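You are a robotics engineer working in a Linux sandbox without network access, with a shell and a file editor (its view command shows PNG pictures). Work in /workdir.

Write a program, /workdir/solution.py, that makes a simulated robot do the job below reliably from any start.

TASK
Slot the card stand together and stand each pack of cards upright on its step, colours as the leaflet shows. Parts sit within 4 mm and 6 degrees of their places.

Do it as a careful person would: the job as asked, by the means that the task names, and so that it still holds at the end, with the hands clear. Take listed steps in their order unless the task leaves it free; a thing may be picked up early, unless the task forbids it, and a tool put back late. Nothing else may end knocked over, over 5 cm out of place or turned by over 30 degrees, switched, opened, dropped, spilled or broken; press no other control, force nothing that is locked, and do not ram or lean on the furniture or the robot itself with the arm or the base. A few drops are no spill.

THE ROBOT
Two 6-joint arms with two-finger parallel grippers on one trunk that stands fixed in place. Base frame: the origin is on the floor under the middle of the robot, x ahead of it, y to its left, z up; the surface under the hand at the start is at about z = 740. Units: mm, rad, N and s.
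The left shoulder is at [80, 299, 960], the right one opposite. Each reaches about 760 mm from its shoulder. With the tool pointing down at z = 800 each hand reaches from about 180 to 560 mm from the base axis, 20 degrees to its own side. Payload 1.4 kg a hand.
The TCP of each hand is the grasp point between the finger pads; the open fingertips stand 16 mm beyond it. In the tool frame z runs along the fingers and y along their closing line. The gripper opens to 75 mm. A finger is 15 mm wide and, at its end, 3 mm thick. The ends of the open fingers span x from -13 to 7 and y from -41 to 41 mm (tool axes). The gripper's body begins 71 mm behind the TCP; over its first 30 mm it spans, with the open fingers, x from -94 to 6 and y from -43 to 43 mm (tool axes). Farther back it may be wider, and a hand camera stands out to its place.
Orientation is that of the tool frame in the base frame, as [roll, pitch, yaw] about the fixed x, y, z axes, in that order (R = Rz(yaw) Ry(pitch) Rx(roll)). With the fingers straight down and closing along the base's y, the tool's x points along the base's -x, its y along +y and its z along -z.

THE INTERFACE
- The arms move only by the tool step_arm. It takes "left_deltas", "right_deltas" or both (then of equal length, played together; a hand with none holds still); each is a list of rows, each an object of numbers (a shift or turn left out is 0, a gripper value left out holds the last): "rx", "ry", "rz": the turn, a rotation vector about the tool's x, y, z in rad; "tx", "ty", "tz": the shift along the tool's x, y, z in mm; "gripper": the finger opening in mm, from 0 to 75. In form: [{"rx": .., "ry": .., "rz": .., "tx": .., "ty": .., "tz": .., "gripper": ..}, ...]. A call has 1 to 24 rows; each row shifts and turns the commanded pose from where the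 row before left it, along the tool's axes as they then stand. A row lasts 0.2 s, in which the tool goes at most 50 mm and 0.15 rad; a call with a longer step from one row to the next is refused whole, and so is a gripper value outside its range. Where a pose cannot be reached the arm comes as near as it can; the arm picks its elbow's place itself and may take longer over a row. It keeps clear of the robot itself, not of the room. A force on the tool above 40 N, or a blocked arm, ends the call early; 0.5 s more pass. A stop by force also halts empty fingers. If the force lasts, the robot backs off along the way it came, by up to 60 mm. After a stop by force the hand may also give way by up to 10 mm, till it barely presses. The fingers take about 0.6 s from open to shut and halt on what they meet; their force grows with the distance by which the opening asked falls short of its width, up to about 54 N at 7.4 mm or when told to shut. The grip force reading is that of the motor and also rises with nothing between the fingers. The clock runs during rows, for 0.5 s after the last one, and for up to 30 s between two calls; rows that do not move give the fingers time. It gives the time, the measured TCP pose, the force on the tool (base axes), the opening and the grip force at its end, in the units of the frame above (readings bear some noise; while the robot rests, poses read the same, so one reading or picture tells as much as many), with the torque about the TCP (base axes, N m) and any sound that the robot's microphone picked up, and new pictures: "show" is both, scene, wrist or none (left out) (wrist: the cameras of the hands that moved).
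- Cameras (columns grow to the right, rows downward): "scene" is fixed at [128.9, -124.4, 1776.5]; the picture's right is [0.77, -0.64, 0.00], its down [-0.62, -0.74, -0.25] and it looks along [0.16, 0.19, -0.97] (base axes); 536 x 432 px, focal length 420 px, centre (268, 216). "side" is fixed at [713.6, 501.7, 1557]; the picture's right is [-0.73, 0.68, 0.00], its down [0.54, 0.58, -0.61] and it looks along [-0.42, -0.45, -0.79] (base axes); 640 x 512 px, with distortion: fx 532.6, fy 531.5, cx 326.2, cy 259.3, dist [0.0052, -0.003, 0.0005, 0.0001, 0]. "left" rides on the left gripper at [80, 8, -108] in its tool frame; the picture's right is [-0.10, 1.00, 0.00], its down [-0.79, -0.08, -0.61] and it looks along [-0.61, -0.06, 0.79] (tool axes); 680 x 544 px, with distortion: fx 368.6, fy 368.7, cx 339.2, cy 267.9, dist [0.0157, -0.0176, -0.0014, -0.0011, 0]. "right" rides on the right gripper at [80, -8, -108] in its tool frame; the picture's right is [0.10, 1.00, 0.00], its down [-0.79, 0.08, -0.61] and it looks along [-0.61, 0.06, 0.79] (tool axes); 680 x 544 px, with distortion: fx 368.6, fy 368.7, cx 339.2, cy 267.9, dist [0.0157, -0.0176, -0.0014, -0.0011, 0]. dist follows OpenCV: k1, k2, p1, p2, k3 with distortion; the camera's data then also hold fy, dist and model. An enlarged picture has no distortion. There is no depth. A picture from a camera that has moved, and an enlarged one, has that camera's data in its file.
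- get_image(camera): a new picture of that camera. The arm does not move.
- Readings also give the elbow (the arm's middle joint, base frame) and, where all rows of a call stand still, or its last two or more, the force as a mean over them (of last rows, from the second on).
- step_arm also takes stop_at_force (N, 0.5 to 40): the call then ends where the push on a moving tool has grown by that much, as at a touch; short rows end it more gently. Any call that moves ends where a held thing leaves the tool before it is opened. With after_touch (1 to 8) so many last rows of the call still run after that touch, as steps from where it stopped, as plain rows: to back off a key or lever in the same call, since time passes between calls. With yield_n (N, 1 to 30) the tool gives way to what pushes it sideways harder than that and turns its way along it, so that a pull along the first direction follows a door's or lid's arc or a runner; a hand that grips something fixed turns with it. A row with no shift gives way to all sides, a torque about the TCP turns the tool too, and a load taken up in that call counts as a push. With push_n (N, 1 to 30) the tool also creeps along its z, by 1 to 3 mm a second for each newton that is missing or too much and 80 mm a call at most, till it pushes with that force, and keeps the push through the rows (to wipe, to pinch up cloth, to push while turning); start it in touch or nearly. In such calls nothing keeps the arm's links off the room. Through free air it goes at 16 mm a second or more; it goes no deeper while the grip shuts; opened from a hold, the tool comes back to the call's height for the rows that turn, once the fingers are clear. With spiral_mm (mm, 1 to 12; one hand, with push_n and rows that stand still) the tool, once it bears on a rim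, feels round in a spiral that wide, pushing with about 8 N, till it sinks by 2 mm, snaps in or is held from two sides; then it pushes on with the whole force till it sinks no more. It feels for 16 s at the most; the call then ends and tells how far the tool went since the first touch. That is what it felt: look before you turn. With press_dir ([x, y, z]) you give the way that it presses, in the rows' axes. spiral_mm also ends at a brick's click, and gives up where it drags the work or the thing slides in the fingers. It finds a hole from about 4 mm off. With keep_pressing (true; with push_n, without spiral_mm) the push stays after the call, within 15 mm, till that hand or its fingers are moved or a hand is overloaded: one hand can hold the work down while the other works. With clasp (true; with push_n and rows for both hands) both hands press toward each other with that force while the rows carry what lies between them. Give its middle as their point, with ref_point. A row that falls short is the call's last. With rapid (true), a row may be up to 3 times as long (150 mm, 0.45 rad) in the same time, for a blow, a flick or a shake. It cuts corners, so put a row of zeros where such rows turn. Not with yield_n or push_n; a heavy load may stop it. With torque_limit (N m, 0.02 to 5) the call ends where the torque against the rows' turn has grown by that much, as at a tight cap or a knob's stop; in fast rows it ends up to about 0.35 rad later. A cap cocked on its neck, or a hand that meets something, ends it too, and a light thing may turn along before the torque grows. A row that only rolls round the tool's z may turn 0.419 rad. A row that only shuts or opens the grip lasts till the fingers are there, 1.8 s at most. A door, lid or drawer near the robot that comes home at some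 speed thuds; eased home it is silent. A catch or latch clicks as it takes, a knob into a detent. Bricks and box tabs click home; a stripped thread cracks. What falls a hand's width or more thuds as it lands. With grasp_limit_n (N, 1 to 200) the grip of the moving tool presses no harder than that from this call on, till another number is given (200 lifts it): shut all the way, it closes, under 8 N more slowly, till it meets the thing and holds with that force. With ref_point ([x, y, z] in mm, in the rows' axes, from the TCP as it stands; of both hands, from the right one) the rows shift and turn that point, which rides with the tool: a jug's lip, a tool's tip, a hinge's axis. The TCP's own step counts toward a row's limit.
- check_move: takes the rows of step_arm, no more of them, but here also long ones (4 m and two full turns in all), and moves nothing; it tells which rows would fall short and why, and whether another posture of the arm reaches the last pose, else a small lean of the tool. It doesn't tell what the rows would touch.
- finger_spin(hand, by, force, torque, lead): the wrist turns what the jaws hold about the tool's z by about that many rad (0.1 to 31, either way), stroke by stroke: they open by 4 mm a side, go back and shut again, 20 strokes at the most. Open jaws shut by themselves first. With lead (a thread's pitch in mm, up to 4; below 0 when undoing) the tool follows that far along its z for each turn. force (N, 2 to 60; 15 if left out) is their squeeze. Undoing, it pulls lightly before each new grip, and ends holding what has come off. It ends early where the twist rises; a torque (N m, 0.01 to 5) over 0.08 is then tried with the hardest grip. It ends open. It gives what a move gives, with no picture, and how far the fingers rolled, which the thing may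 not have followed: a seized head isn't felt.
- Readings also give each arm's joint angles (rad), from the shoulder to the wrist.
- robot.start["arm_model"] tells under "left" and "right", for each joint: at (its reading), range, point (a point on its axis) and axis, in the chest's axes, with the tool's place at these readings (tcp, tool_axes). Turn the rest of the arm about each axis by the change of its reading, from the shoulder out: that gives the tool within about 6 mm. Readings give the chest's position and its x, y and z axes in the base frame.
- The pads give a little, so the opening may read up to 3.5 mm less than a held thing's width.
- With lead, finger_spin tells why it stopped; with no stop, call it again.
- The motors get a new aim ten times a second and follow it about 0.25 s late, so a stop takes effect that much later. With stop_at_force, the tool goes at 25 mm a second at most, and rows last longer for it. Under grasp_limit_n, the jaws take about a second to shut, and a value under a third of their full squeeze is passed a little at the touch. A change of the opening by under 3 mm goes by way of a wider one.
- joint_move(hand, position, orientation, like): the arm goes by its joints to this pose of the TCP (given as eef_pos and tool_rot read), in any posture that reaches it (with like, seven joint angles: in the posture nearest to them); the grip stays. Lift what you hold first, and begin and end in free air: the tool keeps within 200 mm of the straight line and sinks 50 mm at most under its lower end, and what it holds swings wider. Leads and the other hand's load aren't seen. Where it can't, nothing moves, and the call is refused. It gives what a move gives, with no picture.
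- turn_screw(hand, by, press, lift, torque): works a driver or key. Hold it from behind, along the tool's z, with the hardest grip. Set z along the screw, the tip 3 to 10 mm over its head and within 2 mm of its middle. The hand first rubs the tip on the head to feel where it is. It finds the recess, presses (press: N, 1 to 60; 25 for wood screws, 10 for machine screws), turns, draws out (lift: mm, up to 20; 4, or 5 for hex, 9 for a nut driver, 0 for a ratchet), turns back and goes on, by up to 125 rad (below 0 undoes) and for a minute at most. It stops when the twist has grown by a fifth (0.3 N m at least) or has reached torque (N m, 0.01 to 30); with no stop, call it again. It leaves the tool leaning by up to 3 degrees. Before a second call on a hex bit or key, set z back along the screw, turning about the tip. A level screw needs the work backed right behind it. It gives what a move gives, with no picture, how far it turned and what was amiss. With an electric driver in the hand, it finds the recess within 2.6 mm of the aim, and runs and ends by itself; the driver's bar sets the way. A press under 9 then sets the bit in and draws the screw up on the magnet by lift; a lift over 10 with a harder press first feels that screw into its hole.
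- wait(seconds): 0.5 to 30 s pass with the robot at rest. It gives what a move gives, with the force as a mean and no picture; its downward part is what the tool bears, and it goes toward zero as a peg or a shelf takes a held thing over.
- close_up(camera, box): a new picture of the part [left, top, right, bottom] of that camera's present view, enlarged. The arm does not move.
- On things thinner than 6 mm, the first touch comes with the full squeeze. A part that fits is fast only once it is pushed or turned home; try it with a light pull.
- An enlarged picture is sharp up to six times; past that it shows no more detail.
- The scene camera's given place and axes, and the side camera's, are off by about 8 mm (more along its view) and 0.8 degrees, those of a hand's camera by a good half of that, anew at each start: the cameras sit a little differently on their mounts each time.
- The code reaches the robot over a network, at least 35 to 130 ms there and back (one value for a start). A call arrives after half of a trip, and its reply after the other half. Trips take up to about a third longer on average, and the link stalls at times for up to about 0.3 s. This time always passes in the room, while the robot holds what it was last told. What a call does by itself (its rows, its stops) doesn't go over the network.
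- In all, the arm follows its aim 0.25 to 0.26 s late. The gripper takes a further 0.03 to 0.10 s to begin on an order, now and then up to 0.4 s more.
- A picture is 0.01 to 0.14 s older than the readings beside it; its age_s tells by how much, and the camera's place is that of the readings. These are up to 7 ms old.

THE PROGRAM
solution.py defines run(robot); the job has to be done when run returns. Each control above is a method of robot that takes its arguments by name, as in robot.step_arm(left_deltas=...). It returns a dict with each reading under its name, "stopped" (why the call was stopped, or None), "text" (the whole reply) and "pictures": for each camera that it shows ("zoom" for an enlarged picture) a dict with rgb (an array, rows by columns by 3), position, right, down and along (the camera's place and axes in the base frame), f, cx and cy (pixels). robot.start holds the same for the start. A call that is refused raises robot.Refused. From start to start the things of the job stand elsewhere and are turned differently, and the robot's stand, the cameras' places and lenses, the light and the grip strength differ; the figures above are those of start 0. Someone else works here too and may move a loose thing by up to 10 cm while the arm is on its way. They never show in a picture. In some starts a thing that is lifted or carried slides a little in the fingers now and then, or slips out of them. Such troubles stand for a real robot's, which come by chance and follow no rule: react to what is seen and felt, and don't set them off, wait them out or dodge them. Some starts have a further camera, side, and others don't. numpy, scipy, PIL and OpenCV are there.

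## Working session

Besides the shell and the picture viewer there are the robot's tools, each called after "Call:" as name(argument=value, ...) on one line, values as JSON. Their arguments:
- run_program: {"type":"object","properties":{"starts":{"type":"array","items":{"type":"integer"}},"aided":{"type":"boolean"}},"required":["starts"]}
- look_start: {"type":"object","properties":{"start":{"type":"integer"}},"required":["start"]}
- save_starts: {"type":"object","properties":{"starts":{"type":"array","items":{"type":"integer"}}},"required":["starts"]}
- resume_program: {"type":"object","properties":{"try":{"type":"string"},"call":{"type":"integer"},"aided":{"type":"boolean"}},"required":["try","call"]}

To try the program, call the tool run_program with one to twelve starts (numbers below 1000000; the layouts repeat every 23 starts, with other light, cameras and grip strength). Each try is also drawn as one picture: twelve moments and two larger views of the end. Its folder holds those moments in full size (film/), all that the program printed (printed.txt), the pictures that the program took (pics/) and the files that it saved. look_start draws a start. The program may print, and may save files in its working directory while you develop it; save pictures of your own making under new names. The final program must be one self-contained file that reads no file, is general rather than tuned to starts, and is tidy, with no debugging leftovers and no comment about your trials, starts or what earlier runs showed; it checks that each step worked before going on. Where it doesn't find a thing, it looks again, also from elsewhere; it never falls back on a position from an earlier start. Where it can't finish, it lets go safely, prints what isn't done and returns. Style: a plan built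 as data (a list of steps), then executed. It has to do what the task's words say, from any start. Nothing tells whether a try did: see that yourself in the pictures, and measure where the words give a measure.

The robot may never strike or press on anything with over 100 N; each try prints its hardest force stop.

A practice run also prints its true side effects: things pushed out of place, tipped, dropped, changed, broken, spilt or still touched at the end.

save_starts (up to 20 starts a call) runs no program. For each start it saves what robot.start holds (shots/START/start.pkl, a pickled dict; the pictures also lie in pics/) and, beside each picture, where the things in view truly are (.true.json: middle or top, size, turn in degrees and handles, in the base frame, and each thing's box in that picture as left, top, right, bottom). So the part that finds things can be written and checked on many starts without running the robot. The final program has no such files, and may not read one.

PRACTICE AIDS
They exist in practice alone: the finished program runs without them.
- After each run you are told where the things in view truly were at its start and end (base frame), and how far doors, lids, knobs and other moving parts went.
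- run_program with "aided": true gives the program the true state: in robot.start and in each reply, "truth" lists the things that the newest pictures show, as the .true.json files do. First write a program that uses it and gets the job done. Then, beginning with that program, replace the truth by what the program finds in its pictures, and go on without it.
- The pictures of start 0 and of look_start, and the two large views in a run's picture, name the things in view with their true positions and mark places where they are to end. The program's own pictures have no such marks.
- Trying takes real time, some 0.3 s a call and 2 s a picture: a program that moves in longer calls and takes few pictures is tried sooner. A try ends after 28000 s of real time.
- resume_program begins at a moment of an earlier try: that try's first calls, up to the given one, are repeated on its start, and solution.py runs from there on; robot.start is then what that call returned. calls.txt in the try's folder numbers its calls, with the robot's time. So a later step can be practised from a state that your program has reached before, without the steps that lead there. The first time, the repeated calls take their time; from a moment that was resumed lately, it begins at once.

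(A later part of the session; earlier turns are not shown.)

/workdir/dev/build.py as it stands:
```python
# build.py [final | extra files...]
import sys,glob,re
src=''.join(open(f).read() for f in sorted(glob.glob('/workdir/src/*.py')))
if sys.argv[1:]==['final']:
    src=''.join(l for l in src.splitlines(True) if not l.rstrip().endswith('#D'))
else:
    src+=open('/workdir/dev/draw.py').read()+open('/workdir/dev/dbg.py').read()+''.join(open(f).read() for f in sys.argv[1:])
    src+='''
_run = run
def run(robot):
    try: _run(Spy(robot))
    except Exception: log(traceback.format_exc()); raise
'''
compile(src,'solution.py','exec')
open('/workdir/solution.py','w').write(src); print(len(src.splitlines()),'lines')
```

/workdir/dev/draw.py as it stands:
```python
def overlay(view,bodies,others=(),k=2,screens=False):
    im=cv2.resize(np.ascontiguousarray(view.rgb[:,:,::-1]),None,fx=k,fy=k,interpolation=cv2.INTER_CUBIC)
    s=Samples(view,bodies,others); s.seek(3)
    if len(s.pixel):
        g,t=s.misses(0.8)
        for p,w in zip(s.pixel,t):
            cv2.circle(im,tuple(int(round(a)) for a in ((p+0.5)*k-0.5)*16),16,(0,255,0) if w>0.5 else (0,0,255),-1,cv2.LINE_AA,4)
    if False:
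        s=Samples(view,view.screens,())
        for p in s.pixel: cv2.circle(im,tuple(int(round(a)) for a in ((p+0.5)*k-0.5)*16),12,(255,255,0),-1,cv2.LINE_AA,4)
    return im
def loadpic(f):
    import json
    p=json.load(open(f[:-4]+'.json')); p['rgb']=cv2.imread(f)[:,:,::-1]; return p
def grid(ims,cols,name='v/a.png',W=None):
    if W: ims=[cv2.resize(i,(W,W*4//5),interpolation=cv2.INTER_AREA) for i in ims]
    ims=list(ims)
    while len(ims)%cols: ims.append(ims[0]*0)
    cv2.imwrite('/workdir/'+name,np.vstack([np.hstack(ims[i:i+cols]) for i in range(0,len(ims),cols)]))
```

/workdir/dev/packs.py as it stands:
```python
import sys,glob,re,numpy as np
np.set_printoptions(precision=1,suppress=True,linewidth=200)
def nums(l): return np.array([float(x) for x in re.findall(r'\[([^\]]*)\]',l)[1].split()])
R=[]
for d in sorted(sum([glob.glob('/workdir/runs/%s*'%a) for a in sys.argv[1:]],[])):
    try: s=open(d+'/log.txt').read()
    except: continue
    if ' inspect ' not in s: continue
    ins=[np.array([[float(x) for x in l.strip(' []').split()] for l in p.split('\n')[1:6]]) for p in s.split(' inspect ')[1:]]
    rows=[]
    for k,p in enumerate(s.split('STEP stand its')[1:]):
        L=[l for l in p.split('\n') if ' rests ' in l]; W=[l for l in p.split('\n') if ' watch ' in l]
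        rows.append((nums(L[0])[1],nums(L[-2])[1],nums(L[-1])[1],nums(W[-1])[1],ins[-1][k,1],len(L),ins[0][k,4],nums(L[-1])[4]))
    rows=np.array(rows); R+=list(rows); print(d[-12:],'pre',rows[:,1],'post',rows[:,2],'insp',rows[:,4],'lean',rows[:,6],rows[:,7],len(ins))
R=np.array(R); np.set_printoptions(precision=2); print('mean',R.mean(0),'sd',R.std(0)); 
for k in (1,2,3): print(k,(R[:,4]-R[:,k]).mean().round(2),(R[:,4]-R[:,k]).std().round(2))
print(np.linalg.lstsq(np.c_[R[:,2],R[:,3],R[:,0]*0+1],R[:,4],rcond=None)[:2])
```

```bash
cd /workdir; python3 dev/packs.py 039; for s in 120 150; do echo == $s; awk '/STEP stand its pack on step 1/,/STEP stand its pack on step 2/' runs/039_start$s/log.txt | grep -E "watch|rests|viewpoint|located|TROUBLE|shot" | cut -c1-200; done; grep -c . runs/039*/log.txt; grep TROUBLE runs/039*/log.txt
```

```text
039_start107 pre [-0.   0.5 -0.2 -0.5  0.9] post [-0.1 -0.7 -0.1 -0.1  1.9] insp [-0.6 -1.  -0.  -0.2  1.6] lean [-0.3 -1.1 -0.7 -1.6 -1.5] [-0.3 -1.3 -1.3 -1.8 -2. ] 1
039_start120 pre [-0.6  0.2  0.6  0.4  0.2] post [-1.5  0.3  0.6  1.6 -0.6] insp [-2.1 -0.5 -0.1  1.4 -0.8] lean [-0.5 -1.3 -0.8 -0.8 -1. ] [-0.5 -0.8 -0.5 -1.1 -1.3] 1
039_start128 pre [ 0.7 -0.1  0.2  0.5 -0.3] post [ 0.8  0.  -0.6 -0.2 -0.8] insp [ 0.4 -0.3 -1.  -0.3 -0.8] lean [-0.6 -8.9 -1.2 -1.1 -1.2] [-0.7 -0.1 -1.1 -1.1 -1.1] 2
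039_start134 pre [-0.1 -0.1 -0.9 -0.2  0.8] post [-0.4  1.1 -1.6 -0.7  0.6] insp [-1.   0.6 -2.  -1.1  0.6] lean [ 0.  -0.5 -1.3 -0.9 -1.9] [-0.1 -0.8 -1.4 -0.9 -1.9] 1
039_start138 pre [ 0.4 -0.8  0.2 -0.5  0.8] post [-0.2 -1.8  0.  -1.7 -0.4] insp [-0.7 -2.   0.1 -1.5 -0.2] lean [-0.2 -0.6 -0.7 -2.1 -2. ] [-0.2 -0.7 -0.7 -1.9 -1.7] 1
039_start150 pre [ 0.3  1.2  1.   0.9 -0.9] post [-1.5  0.7  0.  -0.1 -1.5] insp [-2.   0.3 -0.5  0.1 -1. ] lean [-0.7 -1.4 -1.8 -1.6 -2.3] [-0.8 -1.4 -1.6 -1.8 -2.2] 1
mean [-0.34  0.15 -0.23 -0.98 -0.48  2.83 -1.36 -1.11] sd [1.01 0.58 0.92 1.01 0.92 1.51 1.51 0.58]
1 -0.64 0.72
2 -0.26 0.28
3 0.5 0.37
(array([ 0.69,  0.26, -0.07]), array([2.08]))
== 120
[342 771s 660s]    shot 98 [0.83] [826 683 126 114]
[342 771s 660s]    located right moved [ 2.19 -2.04 -1.67  0.55 -0.51  0.19] prior [6.24 6.4  5.97 1.48 1.37 1.04] [0.83 0.9 ]
[345 778s 668s]    shot 99 [0.79] [812 640  95  82]
[345 778s 668s]    located right moved [-1.42  0.86  0.63 -0.15 -0.08 -0.21] prior [3.78 3.7  2.87 0.64 0.62 0.71] [0.79 0.86]
[351 796s 690s]    viewpoint left 144 28 357 0
[353 800s 697s]    shot 100 [0.86] [515 442]
[353 800s 697s]    located left moved [ 1.46 -1.17  0.03 -0.03 -0.17  0.33] prior [4.55 3.65 3.25 0.83 0.93 0.81] [0.86]
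[355 805s 706s]    shot 101 [0.96] [603 578 241 236]
[355 805s 706s]   watch [-2.19  2.13 96.92  0.81 -0.28 -0.99] F [2.5 1.7 0.8]
[358 812s 716s]    shot 102 [0.96] [678 653 261 258]
[358 812s 716s]   watch [-4.04  1.68 72.7   0.17 -0.02  0.53] F [ 0.5  1.9 -0.5]
[362 824s 730s]    shot 103 [0.97] [762 743 187 181]
[362 824s 730s]   watch [ 2.44  0.24 12.2  -0.22 -0.04 -0.27] F [ 2.   1.3 -0.5]
[364 830s 743s]    shot 104 [0.95] [828 787 186 181]
[364 830s 743s]   watch [ 0.73 -1.72 -0.44 -0.39 -0.24 -0.34] F [0.  0.2 2.2]
[365 830s 746s]    shot 105 [0.98] [140 137]
[365 830s 746s]   rests [-0.34 -0.57 -0.    0.    0.05  0.03] [[-0.6], [0.1]]
[372 841s 757s]    shot 106 [0.95] [908 865 229 228]
[372 841s 757s]   watch [-0.02 -2.74 -0.53 -0.45 -0.55 -0.32] F [-2.2 -2.5 -1.2]
[373 841s 759s]    shot 107 [0.99] [175 174]
[373 841s 759s]   rests [-1.35 -1.52  0.    0.   -0.48  0.12] [[-1.5], [-0.5]]
== 150
[337 696s 589s]    shot 98 [0.91] [763 692  79  75]
[337 696s 589s]    located right moved [-0.97  1.23 -0.54 -0.37  0.56 -0.05] prior [5.98 7.13 6.02 1.58 1.37 1.08] [0.91 0.95]
[340 704s 592s]    shot 99 [0.8] [779 620  89  84]
[340 704s 592s]    located right moved [ 0.92  0.46  0.66  0.11 -0.06  0.06] prior [3.8  3.87 2.87 0.66 0.65 0.74] [0.8  0.94]
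[346 721s 604s]    viewpoint left 141 28 368 6
[348 725s 608s]    shot 100 [0.77] [520 399]
[348 725s 608s]    located left moved [ 1.31 -1.81  0.04  0.14 -0.15  0.54] prior [4.32 3.67 3.17 0.8  0.85 0.81] [0.77]
[350 730s 612s]    shot 101 [0.9] [637 574 219 212]
[350 730s 612s]   watch [-4.65 -2.42 99.98  0.6  -1.06 -0.28] F [0.9 1.6 0.5]
[353 737s 620s]    shot 102 [0.89] [709 632 244 237]
[353 737s 620s]   watch [-3.3  -0.14 71.86 -0.24 -0.18 -0.09] F [1.1 1.4 0.2]
[357 749s 637s]    shot 103 [0.87] [794 691 188 182]
[357 749s 637s]   watch [-2.17 -3.2  16.73 -0.19  1.04  0.06] F [ 1.   1.3 -0.8]
[359 754s 648s]    shot 104 [0.88] [879 775 174 161]
[359 754s 648s]   watch [-0.12 -0.81  0.42  0.02  0.05  0.06] F [-1.   0.1  1.3]
[360 754s 650s]    shot 105 [0.95] [137 130]
[360 754s 650s]   rests [ 0.36 -1.36  0.    0.    0.11 -0.11] [[-1.4], [0.1]]
[364 765s 670s]    shot 106 [0.89] [877 783 175 161]
[364 765s 670s]   watch [0.22 0.79 0.46 0.05 0.24 0.  ] F [ 0.3 -0.6  1.5]
[365 765s 672s]    shot 107 [0.96] [138 133]
[365 765s 672s]   rests [ 0.83  0.27  0.   -0.    0.27 -0.1 ] [[0.3], [0.3]]
[372 776s 685s]    shot 108 [0.9] [942 846 217 214]
[372 776s 685s]   watch [-0.86 -1.46 -0.02 -0.09 -0.47 -0.31] F [-2.4 -2.4 -1.1]
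[373 776s 687s]    shot 109 [1.] [169 169]
[373 776s 687s]   rests [-1.04 -1.53 -0.01 -0.   -0.77 -0.29] [[-1.5], [-0.8]]
runs/039_start107/log.txt:627
runs/039_start120/log.txt:627
runs/039_start128/log.txt:625
runs/039_start134/log.txt:607
runs/039_start138/log.txt:688
runs/039_start150/log.txt:567
```

```bash
cd /workdir && grep -H -i "slip" runs/*/printed.txt | cut -c1-200; ls runs | wc -l; cp -r src src_v10; python3 dev/build.py final; awk 'length>120' solution.py | head; grep -n "log(\|SIX\|shot(\|#D" solution.py; python3 -m pyflakes solution.py 2>&1 | head
```

```text
runs/017_start51/printed.txt:While trying to stand its pack on step 5: the pack slipped out of the fingers
runs/024_start83/printed.txt:While trying to slot in cheek 1: the cheek slipped out of the fingers
runs/027_start97/printed.txt:While trying to stand its pack on step 5: the pack slipped out of the fingers
runs/030_start13/printed.txt:While trying to slot in cheek 1: the cheek slipped out of the fingers
runs/030_start13/printed.txt:While trying to slot in cheek 2: the cheek slipped out of the fingers
runs/030_start13/printed.txt:While trying to slot in slat 1: the slat slipped out of the fingers
runs/030_start13/printed.txt:While trying to slot in slat 3: the slat slipped out of the fingers
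runs/030_start13/printed.txt:While trying to slot in slat 6: the slat slipped out of the fingers
runs/030_start13/printed.txt:While trying to stand its pack on step 1: the pack slipped out of the fingers
runs/030_start13/printed.txt:While trying to stand its pack on step 2: the pack slipped out of the fingers
runs/030_start14/printed.txt:While trying to slot in cheek 1: the cheek slipped out of the fingers
runs/030_start14/printed.txt:While trying to slot in cheek 2: the cheek slipped out of the fingers
runs/030_start14/printed.txt:While trying to slot in slat 1: the slat slipped out of the fingers
runs/030_start14/printed.txt:While trying to slot in slat 3: the slat slipped out of the fingers
runs/030_start14/printed.txt:While trying to slot in slat 3: the slat has slipped out and is neither in its holder nor in its seat
runs/030_start14/printed.txt:While trying to slot in slat 6: the slat slipped out of the fingers
runs/030_start14/printed.txt:While trying to stand its pack on step 1: the pack slipped out of the fingers
runs/030_start14/printed.txt:While trying to stand its pack on step 2: the pack slipped out of the fingers
runs/030_start20/printed.txt:While trying to slot in cheek 1: the cheek slipped out of the fingers
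runs/030_start20/printed.txt:While trying to slot in cheek 2: the cheek slipped out of the fingers
runs/030_start20/printed.txt:While trying to slot in slat 1: the slat slipped out of the fingers
runs/030_start4/printed.txt:While trying to slot in cheek 1: the cheek slipped out of the fingers
runs/030_start4/printed.txt:While trying to slot in cheek 2: the cheek slipped out of the fingers
runs/030_start4/printed.txt:While trying to slot in slat 1: the slat slipped out of the fingers
runs/030_start4/printed.txt:While trying to slot in slat 3: the slat slipped out of the fingers
runs/030_start4/printed.txt:While trying to slot in slat 6: the slat slipped out of the fingers
runs/030_start4/printed.txt:While trying to stand its pack on step 1: the pack slipped out of the fingers
runs/030_start4/printed.txt:While trying to stand its pack on step 2: the pack slipped out of the fingers
runs/031_start10/printed.txt:While trying to slot in cheek 1: the cheek slipped out of the fingers
runs/031_start10/printed.txt:While trying to slot in cheek 2: the cheek slipped out of the fingers
runs/031_start10/printed.txt:While trying to slot in slat 1: the slat slipped out of the fingers
runs/031_start10/printed.txt:While trying to slot in slat 3: the slat slipped out of the fingers
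runs/031_start10/printed.txt:While trying to slot in slat 6: the slat slipped out of the fingers
runs/031_start10/printed.txt:While trying to stand its pack on step 1: the pack slipped out of the fingers
runs/031_start10/printed.txt:While trying to stand its pack on step 2: the pack slipped out of the fingers
runs/031_start10/printed.txt:While trying to stand its pack on step 5: the pack slipped out of the fingers
runs/031_start13/printed.txt:While trying to slot in cheek 1: the cheek slipped out of the fingers
runs/031_start13/printed.txt:While trying to slot in cheek 2: the cheek slipped out of the fingers
runs/031_start13/printed.txt:While trying to slot in slat 1: the slat slipped out of the fingers
runs/031_start13/printed.txt:While trying to slot in slat 3: the slat slipped out of the fingers
runs/031_start13/printed.txt:While trying to slot in slat 6: the slat slipped out of the fingers
runs/031_start13/printed.txt:While trying to stand its pack on step 1: the pack slipped out of the fingers
runs/031_start13/printed.txt:While trying to stand its pack on step 2: the pack slipped out of the fingers
runs/031_start13/printed.txt:While trying to stand its pack on step 5: the pack slipped out of the fingers
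runs/031_start14/printed.txt:While trying to slot in cheek 1: the cheek slipped out of the fingers
runs/031_start14/printed.txt:While trying to slot in cheek 2: the cheek slipped out of the fingers
runs/031_start14/printed.txt:While trying to slot in slat 1: the slat slipped out of the fingers
runs/031_start14/printed.txt:While trying to slot in slat 3: the slat slipped out of the fingers
runs/031_start14/printed.txt:While trying to slot in slat 6: the slat slipped out of the fingers
runs/031_start14/printed.txt:While trying to stand its pack on step 1: the pack slipped out of the fingers
runs/031_start14/printed.txt:While trying to stand its pack on step 2: the pack slipped out of the fingers
runs/031_start14/printed.txt:While trying to stand its pack on step 5: the pack slipped out of the fingers
runs/031_start2/printed.txt:While trying to slot in cheek 1: the cheek slipped out of the fingers
runs/031_start2/printed.txt:While trying to slot in cheek 2: the cheek slipped out of the fingers
runs/031_start2/printed.txt:While trying to slot in cheek 2: the cheek has slipped out and is neither in its holder nor in its seat
runs/031_start2/printed.txt:While trying to slot in cheek 2: the cheek has slipped out and is neither in its holder nor in its seat
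runs/031_start2/printed.txt:While trying to slot in cheek 2: the cheek has slipped out and is neither in its holder nor in its seat
runs/031_start2/printed.txt:While trying to slot in cheek 2: the cheek has slipped out and is neither in its holder nor in its seat
runs/031_start2/printed.txt:While trying to slot in cheek 2: the cheek has slipped out and is neither in its holder nor in its seat
runs/031_start2/printed.txt:Stopped because the cheek has slipped out and is neither in its holder nor in its seat. Not done: slot in cheek 2; slot in slat 1; slot in slat 2; slot in slat 3; slot in s
runs/031_start20/printed.txt:While trying to slot in cheek 1: the cheek slipped out of the fingers
runs/031_start20/printed.txt:While trying to slot in cheek 2: the cheek slipped out of the fingers
runs/031_start20/printed.txt:While trying to slot in slat 1: the slat slipped out of the fingers
runs/031_start20/printed.txt:While trying to slot in slat 3: the slat slipped out of the fingers
runs/031_start20/printed.txt:While trying to slot in slat 6: the slat slipped out of the fingers
runs/031_start20/printed.txt:While trying to stand its pack on step 1: the pack slipped out of the fingers
runs/031_start20/printed.txt:While trying to stand its pack on step 2: the pack slipped out of the fingers
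runs/031_start20/printed.txt:While trying to stand its pack on step 5: the pack slipped out of the fingers
runs/031_start4/printed.txt:While trying to slot in cheek 1: the cheek slipped out of the fingers
runs/031_start4/printed.txt:While trying to slot in cheek 2: the cheek slipped out of the fingers
runs/031_start4/printed.txt:While trying to slot in slat 1: the slat slipped out of the fingers
runs/031_start7/printed.txt:While trying to slot in cheek 1: the cheek slipped out of the fingers
runs/031_start7/printed.txt:While trying to slot in cheek 2: the cheek slipped out of the fingers
runs/031_start7/printed.txt:While trying to slot in slat 1: the slat slipped out of the fingers
runs/031_start7/printed.txt:While trying to slot in slat 3: the slat slipped out of the fingers
runs/031_start7/printed.txt:While trying to slot in slat 6: the slat slipped out of the fingers
runs/031_start7/printed.txt:While trying to stand its pack on step 1: the pack slipped out of the fingers
runs/031_start7/printed.txt:While trying to stand its pack on step 2: the pack slipped out of the fingers
runs/031_start7/printed.txt:While trying to stand its pack on step 5: the pack slipped out of the fingers
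runs/031_start9/printed.txt:While trying to slot in cheek 1: the cheek slipped out of the fingers
runs/031_start9/printed.txt:While trying to slot in cheek 2: the cheek slipped out of the fingers
runs/031_start9/printed.txt:While trying to slot in slat 1: the slat slipped out of the fingers
runs/031_start9/printed.txt:While trying to slot in slat 3: the slat slipped out of the fingers
runs/031_start9/printed.txt:While trying to slot in slat 6: the slat slipped out of the fingers
runs/031_start9/printed.txt:While trying to stand its pack on step 1: the pack slipped out of the fingers
runs/031_start9/printed.txt:While trying to stand its pack on step 2: the pack slipped out of the fingers
runs/031_start9/printed.txt:While trying to stand its pack on step 2: the pack has slipped out and is neither in its holder nor in its seat
runs/031_start9/printed.txt:While trying to stand its pack on step 2: the pack has slipped out and is neither in its holder nor in its seat
runs/031_start9/printed.txt:While trying to stand its pack on step 2: the pack has slipped out and is neither in its holder nor in its seat
runs/034_start1/printed.txt:While trying to slot in cheek 2: the cheek slipped out of the fingers
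runs/034_start1/printed.txt:While trying to slot in slat 1: the slat slipped out of the fingers
runs/034_start1/printed.txt:While trying to slot in slat 2: the slat slipped out of the fingers
runs/034_start1/printed.txt:While trying to slot in slat 4: the slat slipped out of the fingers
runs/034_start1/printed.txt:While trying to slot in slat 6: the slat slipped out of the fingers
runs/034_start1/printed.txt:While trying to slot in slat 6: the slat has slipped out and is neither in its holder nor in its seat
runs/034_start1/printed.txt:While trying to slot in slat 6: the slat has slipped out and is neither in its holder nor in its seat
runs/034_start1/printed.txt:While trying to stand its pack on step 3: the pack slipped out of the fingers
runs/034_start1/printed.txt:While trying to stand its pack on step 4: the pack slipped out of the fingers
runs/034_start1/printed.txt:While trying to stand its pack on step 4: the pack has slipped out and is neither in its holder nor in its seat
runs/034_start1/printed.txt:While trying to stand its pack on step 4: the pack has slipped out and is neither in its holder nor in its seat
runs/034_start1/printed.txt:While trying to stand its pack on step 4: the pack has slipped out and is neither in its holder nor in its seat
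runs/034_start1/printed.txt:While trying to stand its pack on step 4: the pack has slipped out and is neither in its holder nor in its seat
runs/034_start1/printed.txt:Stopped because the pack has slipped out and is neither in its holder nor in its seat. Not done: stand its pack on step 4; stand its pack on step 5; see that all is in plac
runs/034_start17/printed.txt:While trying to slot in cheek 2: the cheek slipped out of the fingers
runs/034_start17/printed.txt:While trying to slot in cheek 2: the cheek has slipped out and is neither in its holder nor in its seat
runs/034_start17/printed.txt:While trying to slot in cheek 2: the cheek has slipped out and is neither in its holder nor in its seat
runs/034_start17/printed.txt:While trying to slot in cheek 2: the cheek has slipped out and is neither in its holder nor in its seat
runs/034_start17/printed.txt:While trying to slot in cheek 2: the cheek has slipped out and is neither in its holder nor in its seat
runs/034_start17/printed.txt:While trying to slot in cheek 2: the cheek has slipped out and is neither in its holder nor in its seat
runs/034_start17/printed.txt:Stopped because the cheek has slipped out and is neither in its holder nor in its seat. Not done: slot in cheek 2; slot in slat 1; slot in slat 2; slot in slat 3; slot in 
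runs/034_start19/printed.txt:While trying to slot in cheek 2: the cheek slipped out of the fingers
runs/034_start19/printed.txt:While trying to slot in slat 1: the slat slipped out of the fingers
runs/034_start19/printed.txt:While trying to slot in slat 2: the slat slipped out of the fingers
runs/034_start19/printed.txt:While trying to slot in slat 4: the slat slipped out of the fingers
runs/034_start19/printed.txt:While trying to slot in slat 6: the slat slipped out of the fingers
runs/034_start19/printed.txt:While trying to slot in slat 6: the slat has slipped out and is neither in its holder nor in its seat
runs/034_start19/printed.txt:While trying to slot in slat 6: the slat has slipped out and is neither in its holder nor in its seat
runs/034_start19/printed.txt:While trying to slot in slat 6: the slat has slipped out and is neither in its holder nor in its seat
runs/034_start19/printed.txt:While trying to slot in slat 6: the slat has slipped out and is neither in its holder nor in its seat
runs/034_start19/printed.txt:While trying to slot in slat 6: the slat has slipped out and is neither in its holder nor in its seat
runs/034_start19/printed.txt:Stopped because the slat has slipped out and is neither in its holder nor in its seat. Not done: slot in slat 6; stand its pack on step 1; stand its pack on step 2; stand 
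runs/034_start3/printed.txt:While trying to slot in cheek 2: the cheek slipped out of the fingers
runs/034_start3/printed.txt:While trying to slot in slat 1: the slat slipped out of the fingers
runs/034_start3/printed.txt:While trying to slot in slat 2: the slat slipped out of the fingers
runs/034_start3/printed.txt:While trying to slot in slat 4: the slat slipped out of the fingers
runs/034_start3/printed.txt:While trying to slot in slat 6: the slat slipped out of the fingers
runs/034_start3/printed.txt:While trying to slot in slat 6: the slat has slipped out and is neither in its holder nor in its seat
runs/034_start3/printed.txt:While trying to slot in slat 6: the slat has slipped out and is neither in its holder nor in its seat
runs/034_start3/printed.txt:While trying to slot in slat 6: the slat has slipped out and is neither in its holder nor in its seat
runs/034_start3/printed.txt:While trying to slot in slat 6: the slat has slipped out and is neither in its holder nor in its seat
runs/034_start3/printed.txt:While trying to slot in slat 6: the slat has slipped out and is neither in its holder nor in its seat
runs/034_start3/printed.txt:Stopped because the slat has slipped out and is neither in its holder nor in its seat. Not done: slot in slat 6; stand its pack on step 1; stand its pack on step 2; stand i
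runs/034_start4/printed.txt:While trying to slot in cheek 2: the cheek slipped out of the fingers
runs/034_start4/printed.txt:While trying to slot in slat 1: the slat slipped out of the fingers
runs/034_start4/printed.txt:While trying to slot in slat 2: the slat slipped out of the fingers
runs/034_start4/printed.txt:While trying to slot in slat 4: the slat slipped out of the fingers
runs/034_start4/printed.txt:While trying to slot in slat 4: the slat has slipped out and is neither in its holder nor in its seat
runs/034_start4/printed.txt:While trying to slot in slat 4: the slat has slipped out and is neither in its holder nor in its seat
runs/034_start4/printed.txt:While trying to slot in slat 4: the slat has slipped out and is neither in its holder nor in its seat
runs/034_start4/printed.txt:While trying to slot in slat 4: the slat has slipped out and is neither in its holder nor in its seat
runs/034_start4/printed.txt:While trying to slot in slat 6: the slat slipped out of the fingers
runs/034_start9/printed.txt:While trying to slot in cheek 2: the cheek slipped out of the fingers
runs/034_start9/printed.txt:While trying to slot in slat 1: the slat slipped out of the fingers
runs/034_start9/printed.txt:While trying to slot in slat 2: the slat slipped out of the fingers
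runs/034_start9/printed.txt:While trying to slot in slat 4: the slat slipped out of the fingers
runs/034_start9/printed.txt:While trying to slot in slat 6: the slat slipped out of the fingers
runs/034_start9/printed.txt:While trying to slot in slat 6: the slat has slipped out and is neither in its holder nor in its seat
runs/034_start9/printed.txt:While trying to slot in slat 6: the slat has slipped out and is neither in its holder nor in its seat
runs/034_start9/printed.txt:While trying to slot in slat 6: the slat has slipped out and is neither in its holder nor in its seat
runs/034_start9/printed.txt:While trying to slot in slat 6: the slat has slipped out and is neither in its holder nor in its seat
runs/034_start9/printed.txt:While trying to slot in slat 6: the slat has slipped out and is neither in its holder nor in its seat
runs/034_start9/printed.txt:Stopped because the slat has slipped out and is neither in its holder nor in its seat. Not done: slot in slat 6; stand its pack on step 1; stand its pack on step 2; stand i
runs/037_start156/printed.txt:While trying to set out the base: the base slipped out of the fingers
runs/037_start159/printed.txt:While trying to set out the base: the base slipped out of the fingers
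151
1752 lines
342:        self.tone = 70 * np.log(cv2.GaussianBlur(self.rgb.astype(np.float32), (0, 0), 0.6) + 25)
python3.13: No module named pyflakes
```

```bash
cd /workdir && sed -n 1,330p solution.py
```

```text
"""Slot the card stand together and stand each pack of cards on its step.

Things are found by fitting the edges of their shapes to the pictures. One hand carries a part while the other hand's
camera watches it go in. The plan is a list of steps (see make_plan); each step checks its result and is tried again
after a trouble.
"""
from collections import namedtuple
from functools import lru_cache, partial
from itertools import product

import cv2
import numpy as np
from scipy.optimize import linear_sum_assignment
from scipy.sparse.csgraph import dijkstra
from scipy.spatial.transform import Rotation

DEG = np.pi / 180
RANDOM = np.random.default_rng(0)


# ---------------------------------------------------------------- poses

def turn(vector):
    return cv2.Rodrigues(np.asarray(vector, float))[0]


def turn_vector(matrix):
    return Rotation.from_matrix(matrix[:3, :3]).as_rotvec()


def pose(rotation=None, place=(0, 0, 0)):
    result = np.eye(4)
    result[:3, 3] = place
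    if rotation is not None:
        result[:3, :3] = rotation[:3, :3]
    return result


def shift(x=0.0, y=0.0, z=0.0):
    return pose(None, (x, y, z))


def rot_x(angle):
    return pose(turn((angle, 0, 0)))


def rot_y(angle):
    return pose(turn((0, angle, 0)))


def rot_z(angle):
    return pose(turn((0, 0, angle)))


def inverse(frame):
    return pose(frame[:3, :3].T, -frame[:3, :3].T @ frame[:3, 3])


def carry(frame, points):
    return np.asarray(points, float) @ frame[:3, :3].T + frame[:3, 3]


def spread(frames, points):
    """The points carried by each of an array of frames."""
    return points @ np.swapaxes(frames[..., :3, :3], -1, -2) + frames[..., None, :3, 3]


def yaw_of(frame):
    return np.arctan2(frame[1, 0], frame[0, 0])


def wrap(angle):
    return (angle + np.pi) % (2 * np.pi) - np.pi


def unit(vectors):
    return vectors / np.maximum(np.linalg.norm(vectors, axis=-1, keepdims=True), 1e-9)


def twist(frame):
    """Shift and turn of a pose as six numbers."""
    return np.r_[frame[:3, 3], turn_vector(frame)]


def untwist(six):
    return pose(turn(six[3:]), six[:3])


# ---------------------------------------------------------------- solids

class Prism:
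    """An outline, with holes, drawn out along one axis. The outline uses the other two axes in their order."""

    def __init__(self, axis, low, high, outline, *holes):
        self.axis, self.flat = axis, [k for k in range(3) if k != axis]
        self.loops = [np.array(loop, float) for loop in (outline, *holes)]
        self.low = self.lift(self.loops[0].min(0)[None], low)[0]
        self.high = self.lift(self.loops[0].max(0)[None], high)[0]
        self.cell = max(0.25, np.ptp(self.loops[0], axis=0).max() / 700)
        cells = [np.round((loop - self.low[self.flat]) / self.cell * 16).astype(np.int32) for loop in self.loops]
        mask = np.zeros(cells[0].max(0)[::-1] // 16 + 2, np.uint8)
        cv2.fillPoly(mask, cells, 1, shift=4)
        self.solid = cv2.erode(mask, np.ones((3, 3), np.uint8)).astype(bool)
        self.gaps = (cv2.distanceTransform(1 - mask, cv2.DIST_L2, 3) * self.cell).astype(np.float16)

    def lift(self, points, level):
        result = np.full((len(points), 3), float(level))
        result[:, self.flat] = points
        return result

    def cells(self, points):
        cell = np.round((points - self.low)[..., self.flat] / self.cell).astype(int)
        return cell[..., 1], cell[..., 0]

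    def edges(self):
        """Start, end and the two face normals of every sharp edge."""
        found = []
        ends = (self.low[self.axis], self.high[self.axis])
        for index, loop in enumerate(self.loops):
            after = np.roll(loop, -1, 0)
            sense = np.sign(np.sum(loop[:, 0] * after[:, 1] - loop[:, 1] * after[:, 0])) * (-1 if index else 1)
            side = self.lift(unit(after - loop)[:, ::-1] * (sense, -sense), 0)
            for level, way in zip(ends, (-1, 1)):
                found.append(np.stack([self.lift(loop, level), self.lift(after, level),
                                       self.lift(loop * 0, way), side], 1))
            before = np.roll(side, 1, 0)
            sharp = np.sum(side * before, 1) < 0.75
            found.append(np.stack([self.lift(loop, ends[0]), self.lift(loop, ends[1]), before, side], 1)[sharp])
        return np.concatenate(found)

    def hides(self, eye, points):
        """Which of the points' lines of sight pass through the prism."""
        ray = eye - points
        ray[np.abs(ray) < 1e-9] = 1e-9
        first, second = (self.low + 0.05 - points) / ray, (self.high - 0.05 - points) / ray
        enter = np.maximum(np.minimum(first, second).max(1), 0)
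        leave = np.minimum(np.maximum(first, second).min(1), 1)
        hidden = leave > enter
        if hidden.any():
            share = enter[hidden, None] + (leave - enter)[hidden, None] * np.linspace(0, 1, 9)
            spots = points[hidden, None] + share[..., None] * ray[hidden, None]
            hidden[hidden] = self.solid[self.cells(spots)].any(1)
        return hidden

    def distance(self, points):
        nearest = np.clip(points, self.low, self.high)
        return np.hypot(np.linalg.norm(points - nearest, axis=-1), self.gaps[self.cells(nearest)])


def rectangle(u0, u1, v0, v1):
    return [(u0, v0), (u1, v0), (u1, v1), (u0, v1)]


def box(x0, x1, y0, y1, z0, z1):
    return Prism(2, z0, z1, rectangle(x0, x1, y0, y1))


def corner(u, v, radius, quarter):
    """A rounded corner about (u, v); quarter 0 faces +u +v and the others follow anticlockwise."""
    angles = (quarter + np.linspace(0, 1, 5)) * np.pi / 2
    return list(zip(u + radius * np.cos(angles), v + radius * np.sin(angles)))


class Shape:
    """A rigid thing made of prisms. Its edges are sought in pictures; its studs stand for it in tests for room.

    An edge whose second face normal is zero is a light line printed on the first face.
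    """

    def __init__(self, *prisms, edges=None, pitch=18):
        self.prisms = prisms
        outline = np.concatenate([prism.edges() for prism in prisms])
        self.edges = outline if edges is None else edges
        self.low = np.min([prism.low for prism in prisms], 0)
        self.high = np.max([prism.high for prism in prisms], 0)
        studs = np.concatenate([np.linspace(a, b, int(np.linalg.norm(b - a) / pitch) + 2) for a, b in outline[:, :2]])
        self.studs = studs[np.unique(np.floor(2.25 * studs / pitch), axis=0, return_index=True)[1]]


class Body:
    """A shape at a pose."""

    def __init__(self, name, shape, frame=None):
        self.name, self.shape = name, shape
        self.pose = np.eye(4) if frame is None else frame

    def middle(self):
        return self.pose @ shift(*(self.shape.low + self.shape.high) / 2)

    def studs(self):
        return carry(self.pose, self.shape.studs)

    def hides(self, eye, points):
        back = inverse(self.pose)
        eye, points = carry(back, eye), carry(back, points)
        return np.any([prism.hides(eye, points) for prism in self.shape.prisms], 0)


def poses(movers):
    return np.array([mover.pose for mover in movers])


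def put(movers, frames):
    for mover, frame in zip(movers, frames):
        mover.pose = frame


def studs_of(bodies):
    return np.concatenate([body.studs() for body in bodies])


def room(points, bodies, most=60.0):
    """The least distance from each set of points to the bodies, up to a limit."""
    flat = points.reshape(-1, 3)
    least = np.full(len(flat), most)
    squares = np.einsum("ij,ij->i", flat, flat)
    for body in bodies:
        middle, radius = body.middle()[:3, 3], np.linalg.norm(body.shape.high - body.shape.low) / 2 + most
        near = np.flatnonzero(squares - 2 * flat @ middle < radius ** 2 - middle @ middle)
        local = carry(inverse(body.pose), flat[near])
        keep = np.all((local > body.shape.low - most) & (local < body.shape.high + most), 1)
        near, local = near[keep], local[keep]
        for prism in body.shape.prisms if len(near) else ():
            least[near] = np.minimum(least[near], prism.distance(local))
    return least.reshape(points.shape[:-1]).min(-1)


# ---------------------------------------------------------------- the kit
# In every part's frame x runs from the stand's front to its back, y to the left and z up.

TABLE = 740.0
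BASE_TOP = 18.5
STEP_RUN, STEP_RISE = 21.0, 26.0
FIRST_NOTCH = (-52.5, 15.0)
NOTCH_HALF, NOTCH_DEPTH, CHAMFER = 3.3, 14.0, 1.5
CHEEK_APART = 45.0
TABS, TAB_DEPTH = ((-56.0, -36.0), (18.0, 56.0)), 12.0


def notch(step):
    """The middle of the floor of a cheek's notch."""
    return np.array([FIRST_NOTCH[0] + step * STEP_RUN, 0.0, FIRST_NOTCH[1] + step * STEP_RISE])


def cheek_shape():
    outline = [(-66, 0), (-66, FIRST_NOTCH[1] + NOTCH_DEPTH)]
    for x, _, z in map(notch, range(6)):
        front, back, low, high = x - NOTCH_HALF, x + NOTCH_HALF, z + NOTCH_DEPTH, min(z + NOTCH_DEPTH + STEP_RISE, 169)
        outline += [(front - CHAMFER, low), (front, low - CHAMFER), (front, z), (back, z),
                    (back, high - CHAMFER), (back + CHAMFER, high)]
    outline += [(66, 169), (66, 0)]
    for front, back in TABS[::-1]:
        outline += [(back, 0), (back, CHAMFER - TAB_DEPTH), (back - CHAMFER, -TAB_DEPTH),
                    (front + CHAMFER, -TAB_DEPTH), (front, CHAMFER - TAB_DEPTH), (front, 0)]
    return Shape(Prism(1, -3, 3, outline))


def slat_shape():
    outline = corner(70, 79, 5, 0) + corner(-70, 79, 5, 1) + corner(-70, 5, 5, 2)
    for y in (-CHEEK_APART, CHEEK_APART):
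        right, left = y - NOTCH_HALF, y + NOTCH_HALF
        outline += [(right - CHAMFER, 0), (right, CHAMFER), (right, NOTCH_DEPTH), (left, NOTCH_DEPTH),
                    (left, CHAMFER), (left + CHAMFER, 0)]
    return Shape(Prism(0, -3, 3, outline + corner(70, 5, 5, 3)))


def base_shape():
    outline = corner(72, 77, 8, 0) + corner(-72, 77, 8, 1) + corner(-72, -77, 8, 2) + corner(72, -77, 8, 3)
    slots = [rectangle(front - 0.3, back + 0.3, y - NOTCH_HALF, y + NOTCH_HALF)
             for y in (-CHEEK_APART, CHEEK_APART) for front, back in TABS]
    return Shape(Prism(2, -BASE_TOP, 0, outline, *slots))


def leaflet_shape():
    """A sheet ruled into eight panels; it stands on its lower edge, with its face toward -x."""
    sheet = box(0, 1, -209, 209, 0, 297)
    rules = [((0, y, 4), (0, y, 266)) for y in range(-200, 201, 100)]
    rules += [((0, -200, z), (0, 200, z)) for z in (135, 266)]
    for frame in (rectangle(-209, 209, 0, 297), rectangle(-195, -105, 17, 102)):
        rules += [((0, *frame[k - 1]), (0, *frame[k])) for k in range(4)]
    return Shape(sheet, edges=np.array([(*ends, (-1, 0, 0), (-1, 0, 0)) for ends in rules], float))


def pack_shape():
    """A block with a light border printed on its front."""
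    block, frame = box(-6, 6, -63.3, 63.3, 0.3, 90), rectangle(-58.2, 58.2, 4.7, 85.7)
    border = [((-6.3, *frame[k - 1]), (-6.3, *frame[k]), (-1, 0, 0), (0, 0, 0)) for k in range(4)]
    return Shape(block, edges=np.r_[block.edges(), border])


CHEEK, SLAT, BASE, LEAFLET, PACK = cheek_shape(), slat_shape(), base_shape(), leaflet_shape(), pack_shape()
WEIGHTS = {BASE: 3.0, CHEEK: 0.5, SLAT: 0.45, PACK: 0.8}
LEAFLET_LEAN = 28.5 * DEG
LEAFLET_STRIPES = np.array([[(0, y, 37 + 11.3 * step) for y in range(-175, -124, 5)] for step in range(5)])


def filled_tray(name, shape, count, pitch, row, block_top, cheek_row):
    """A tray, its cheek and its row of parts from the front to the back, as they come."""
    floor, places = 8, (np.arange(count) - (count - 1) / 2) * pitch
    rim = Prism(2, 0, 13.5, rectangle(-130, 130, -115, 115), rectangle(-127.2, 127.2, -112.2, 112.2))
    faces = (places[:, None] + np.array([-1, 1]) * (shape.high[0] + 1)).ravel()
    blocks = [box(*span, row - 30, row + 30, floor, block_top)
              for span in np.r_[faces[0] - 8, faces, faces[-1] + 8].reshape(-1, 2)]
    bars = [box(-60, 60, cheek_row + y, cheek_row + y + 8, floor, 31) for y in (-12, 4)]
    tray = Shape(rim, *blocks, *bars, box(-128, 128, -113, 113, 0, floor - 0.1), edges=Shape(rim, *blocks, *bars).edges)
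    return [Body(name + " tray", tray), Body("cheek", CHEEK, shift(0, cheek_row, floor + TAB_DEPTH)),
            *[Body(name, shape, shift(x, row, floor)) for x in places]]


def kit():
    """The loose things on the table, each as a list: first what stands on the table, then what that carries."""
    groups = {"slat tray": filled_tray("slat", SLAT, 6, 40, -30.2, 24, 88),
              "pack tray": filled_tray("pack", PACK, 5, 49, 36.2, 27.5, -80),
              "stand": [Body("base", BASE, shift(z=BASE_TOP))],
              "leaflet": [Body("leaflet", LEAFLET, rot_y(LEAFLET_LEAN))]}
    for group in groups.values():
        for body in group:
            body.pose = shift(z=TABLE) @ body.pose
    return groups


# ---------------------------------------------------------------- fitting shapes to pictures

CLEAR_MATCH, SURE_MATCH, GOOD_MATCH, FAIR_MATCH = 0.84, 0.72, 0.64, 0.48


class View:
    """An undistorted picture with the pose of its camera. Riders are bodies in the camera's frame that block it."""
    BINS = 8
```

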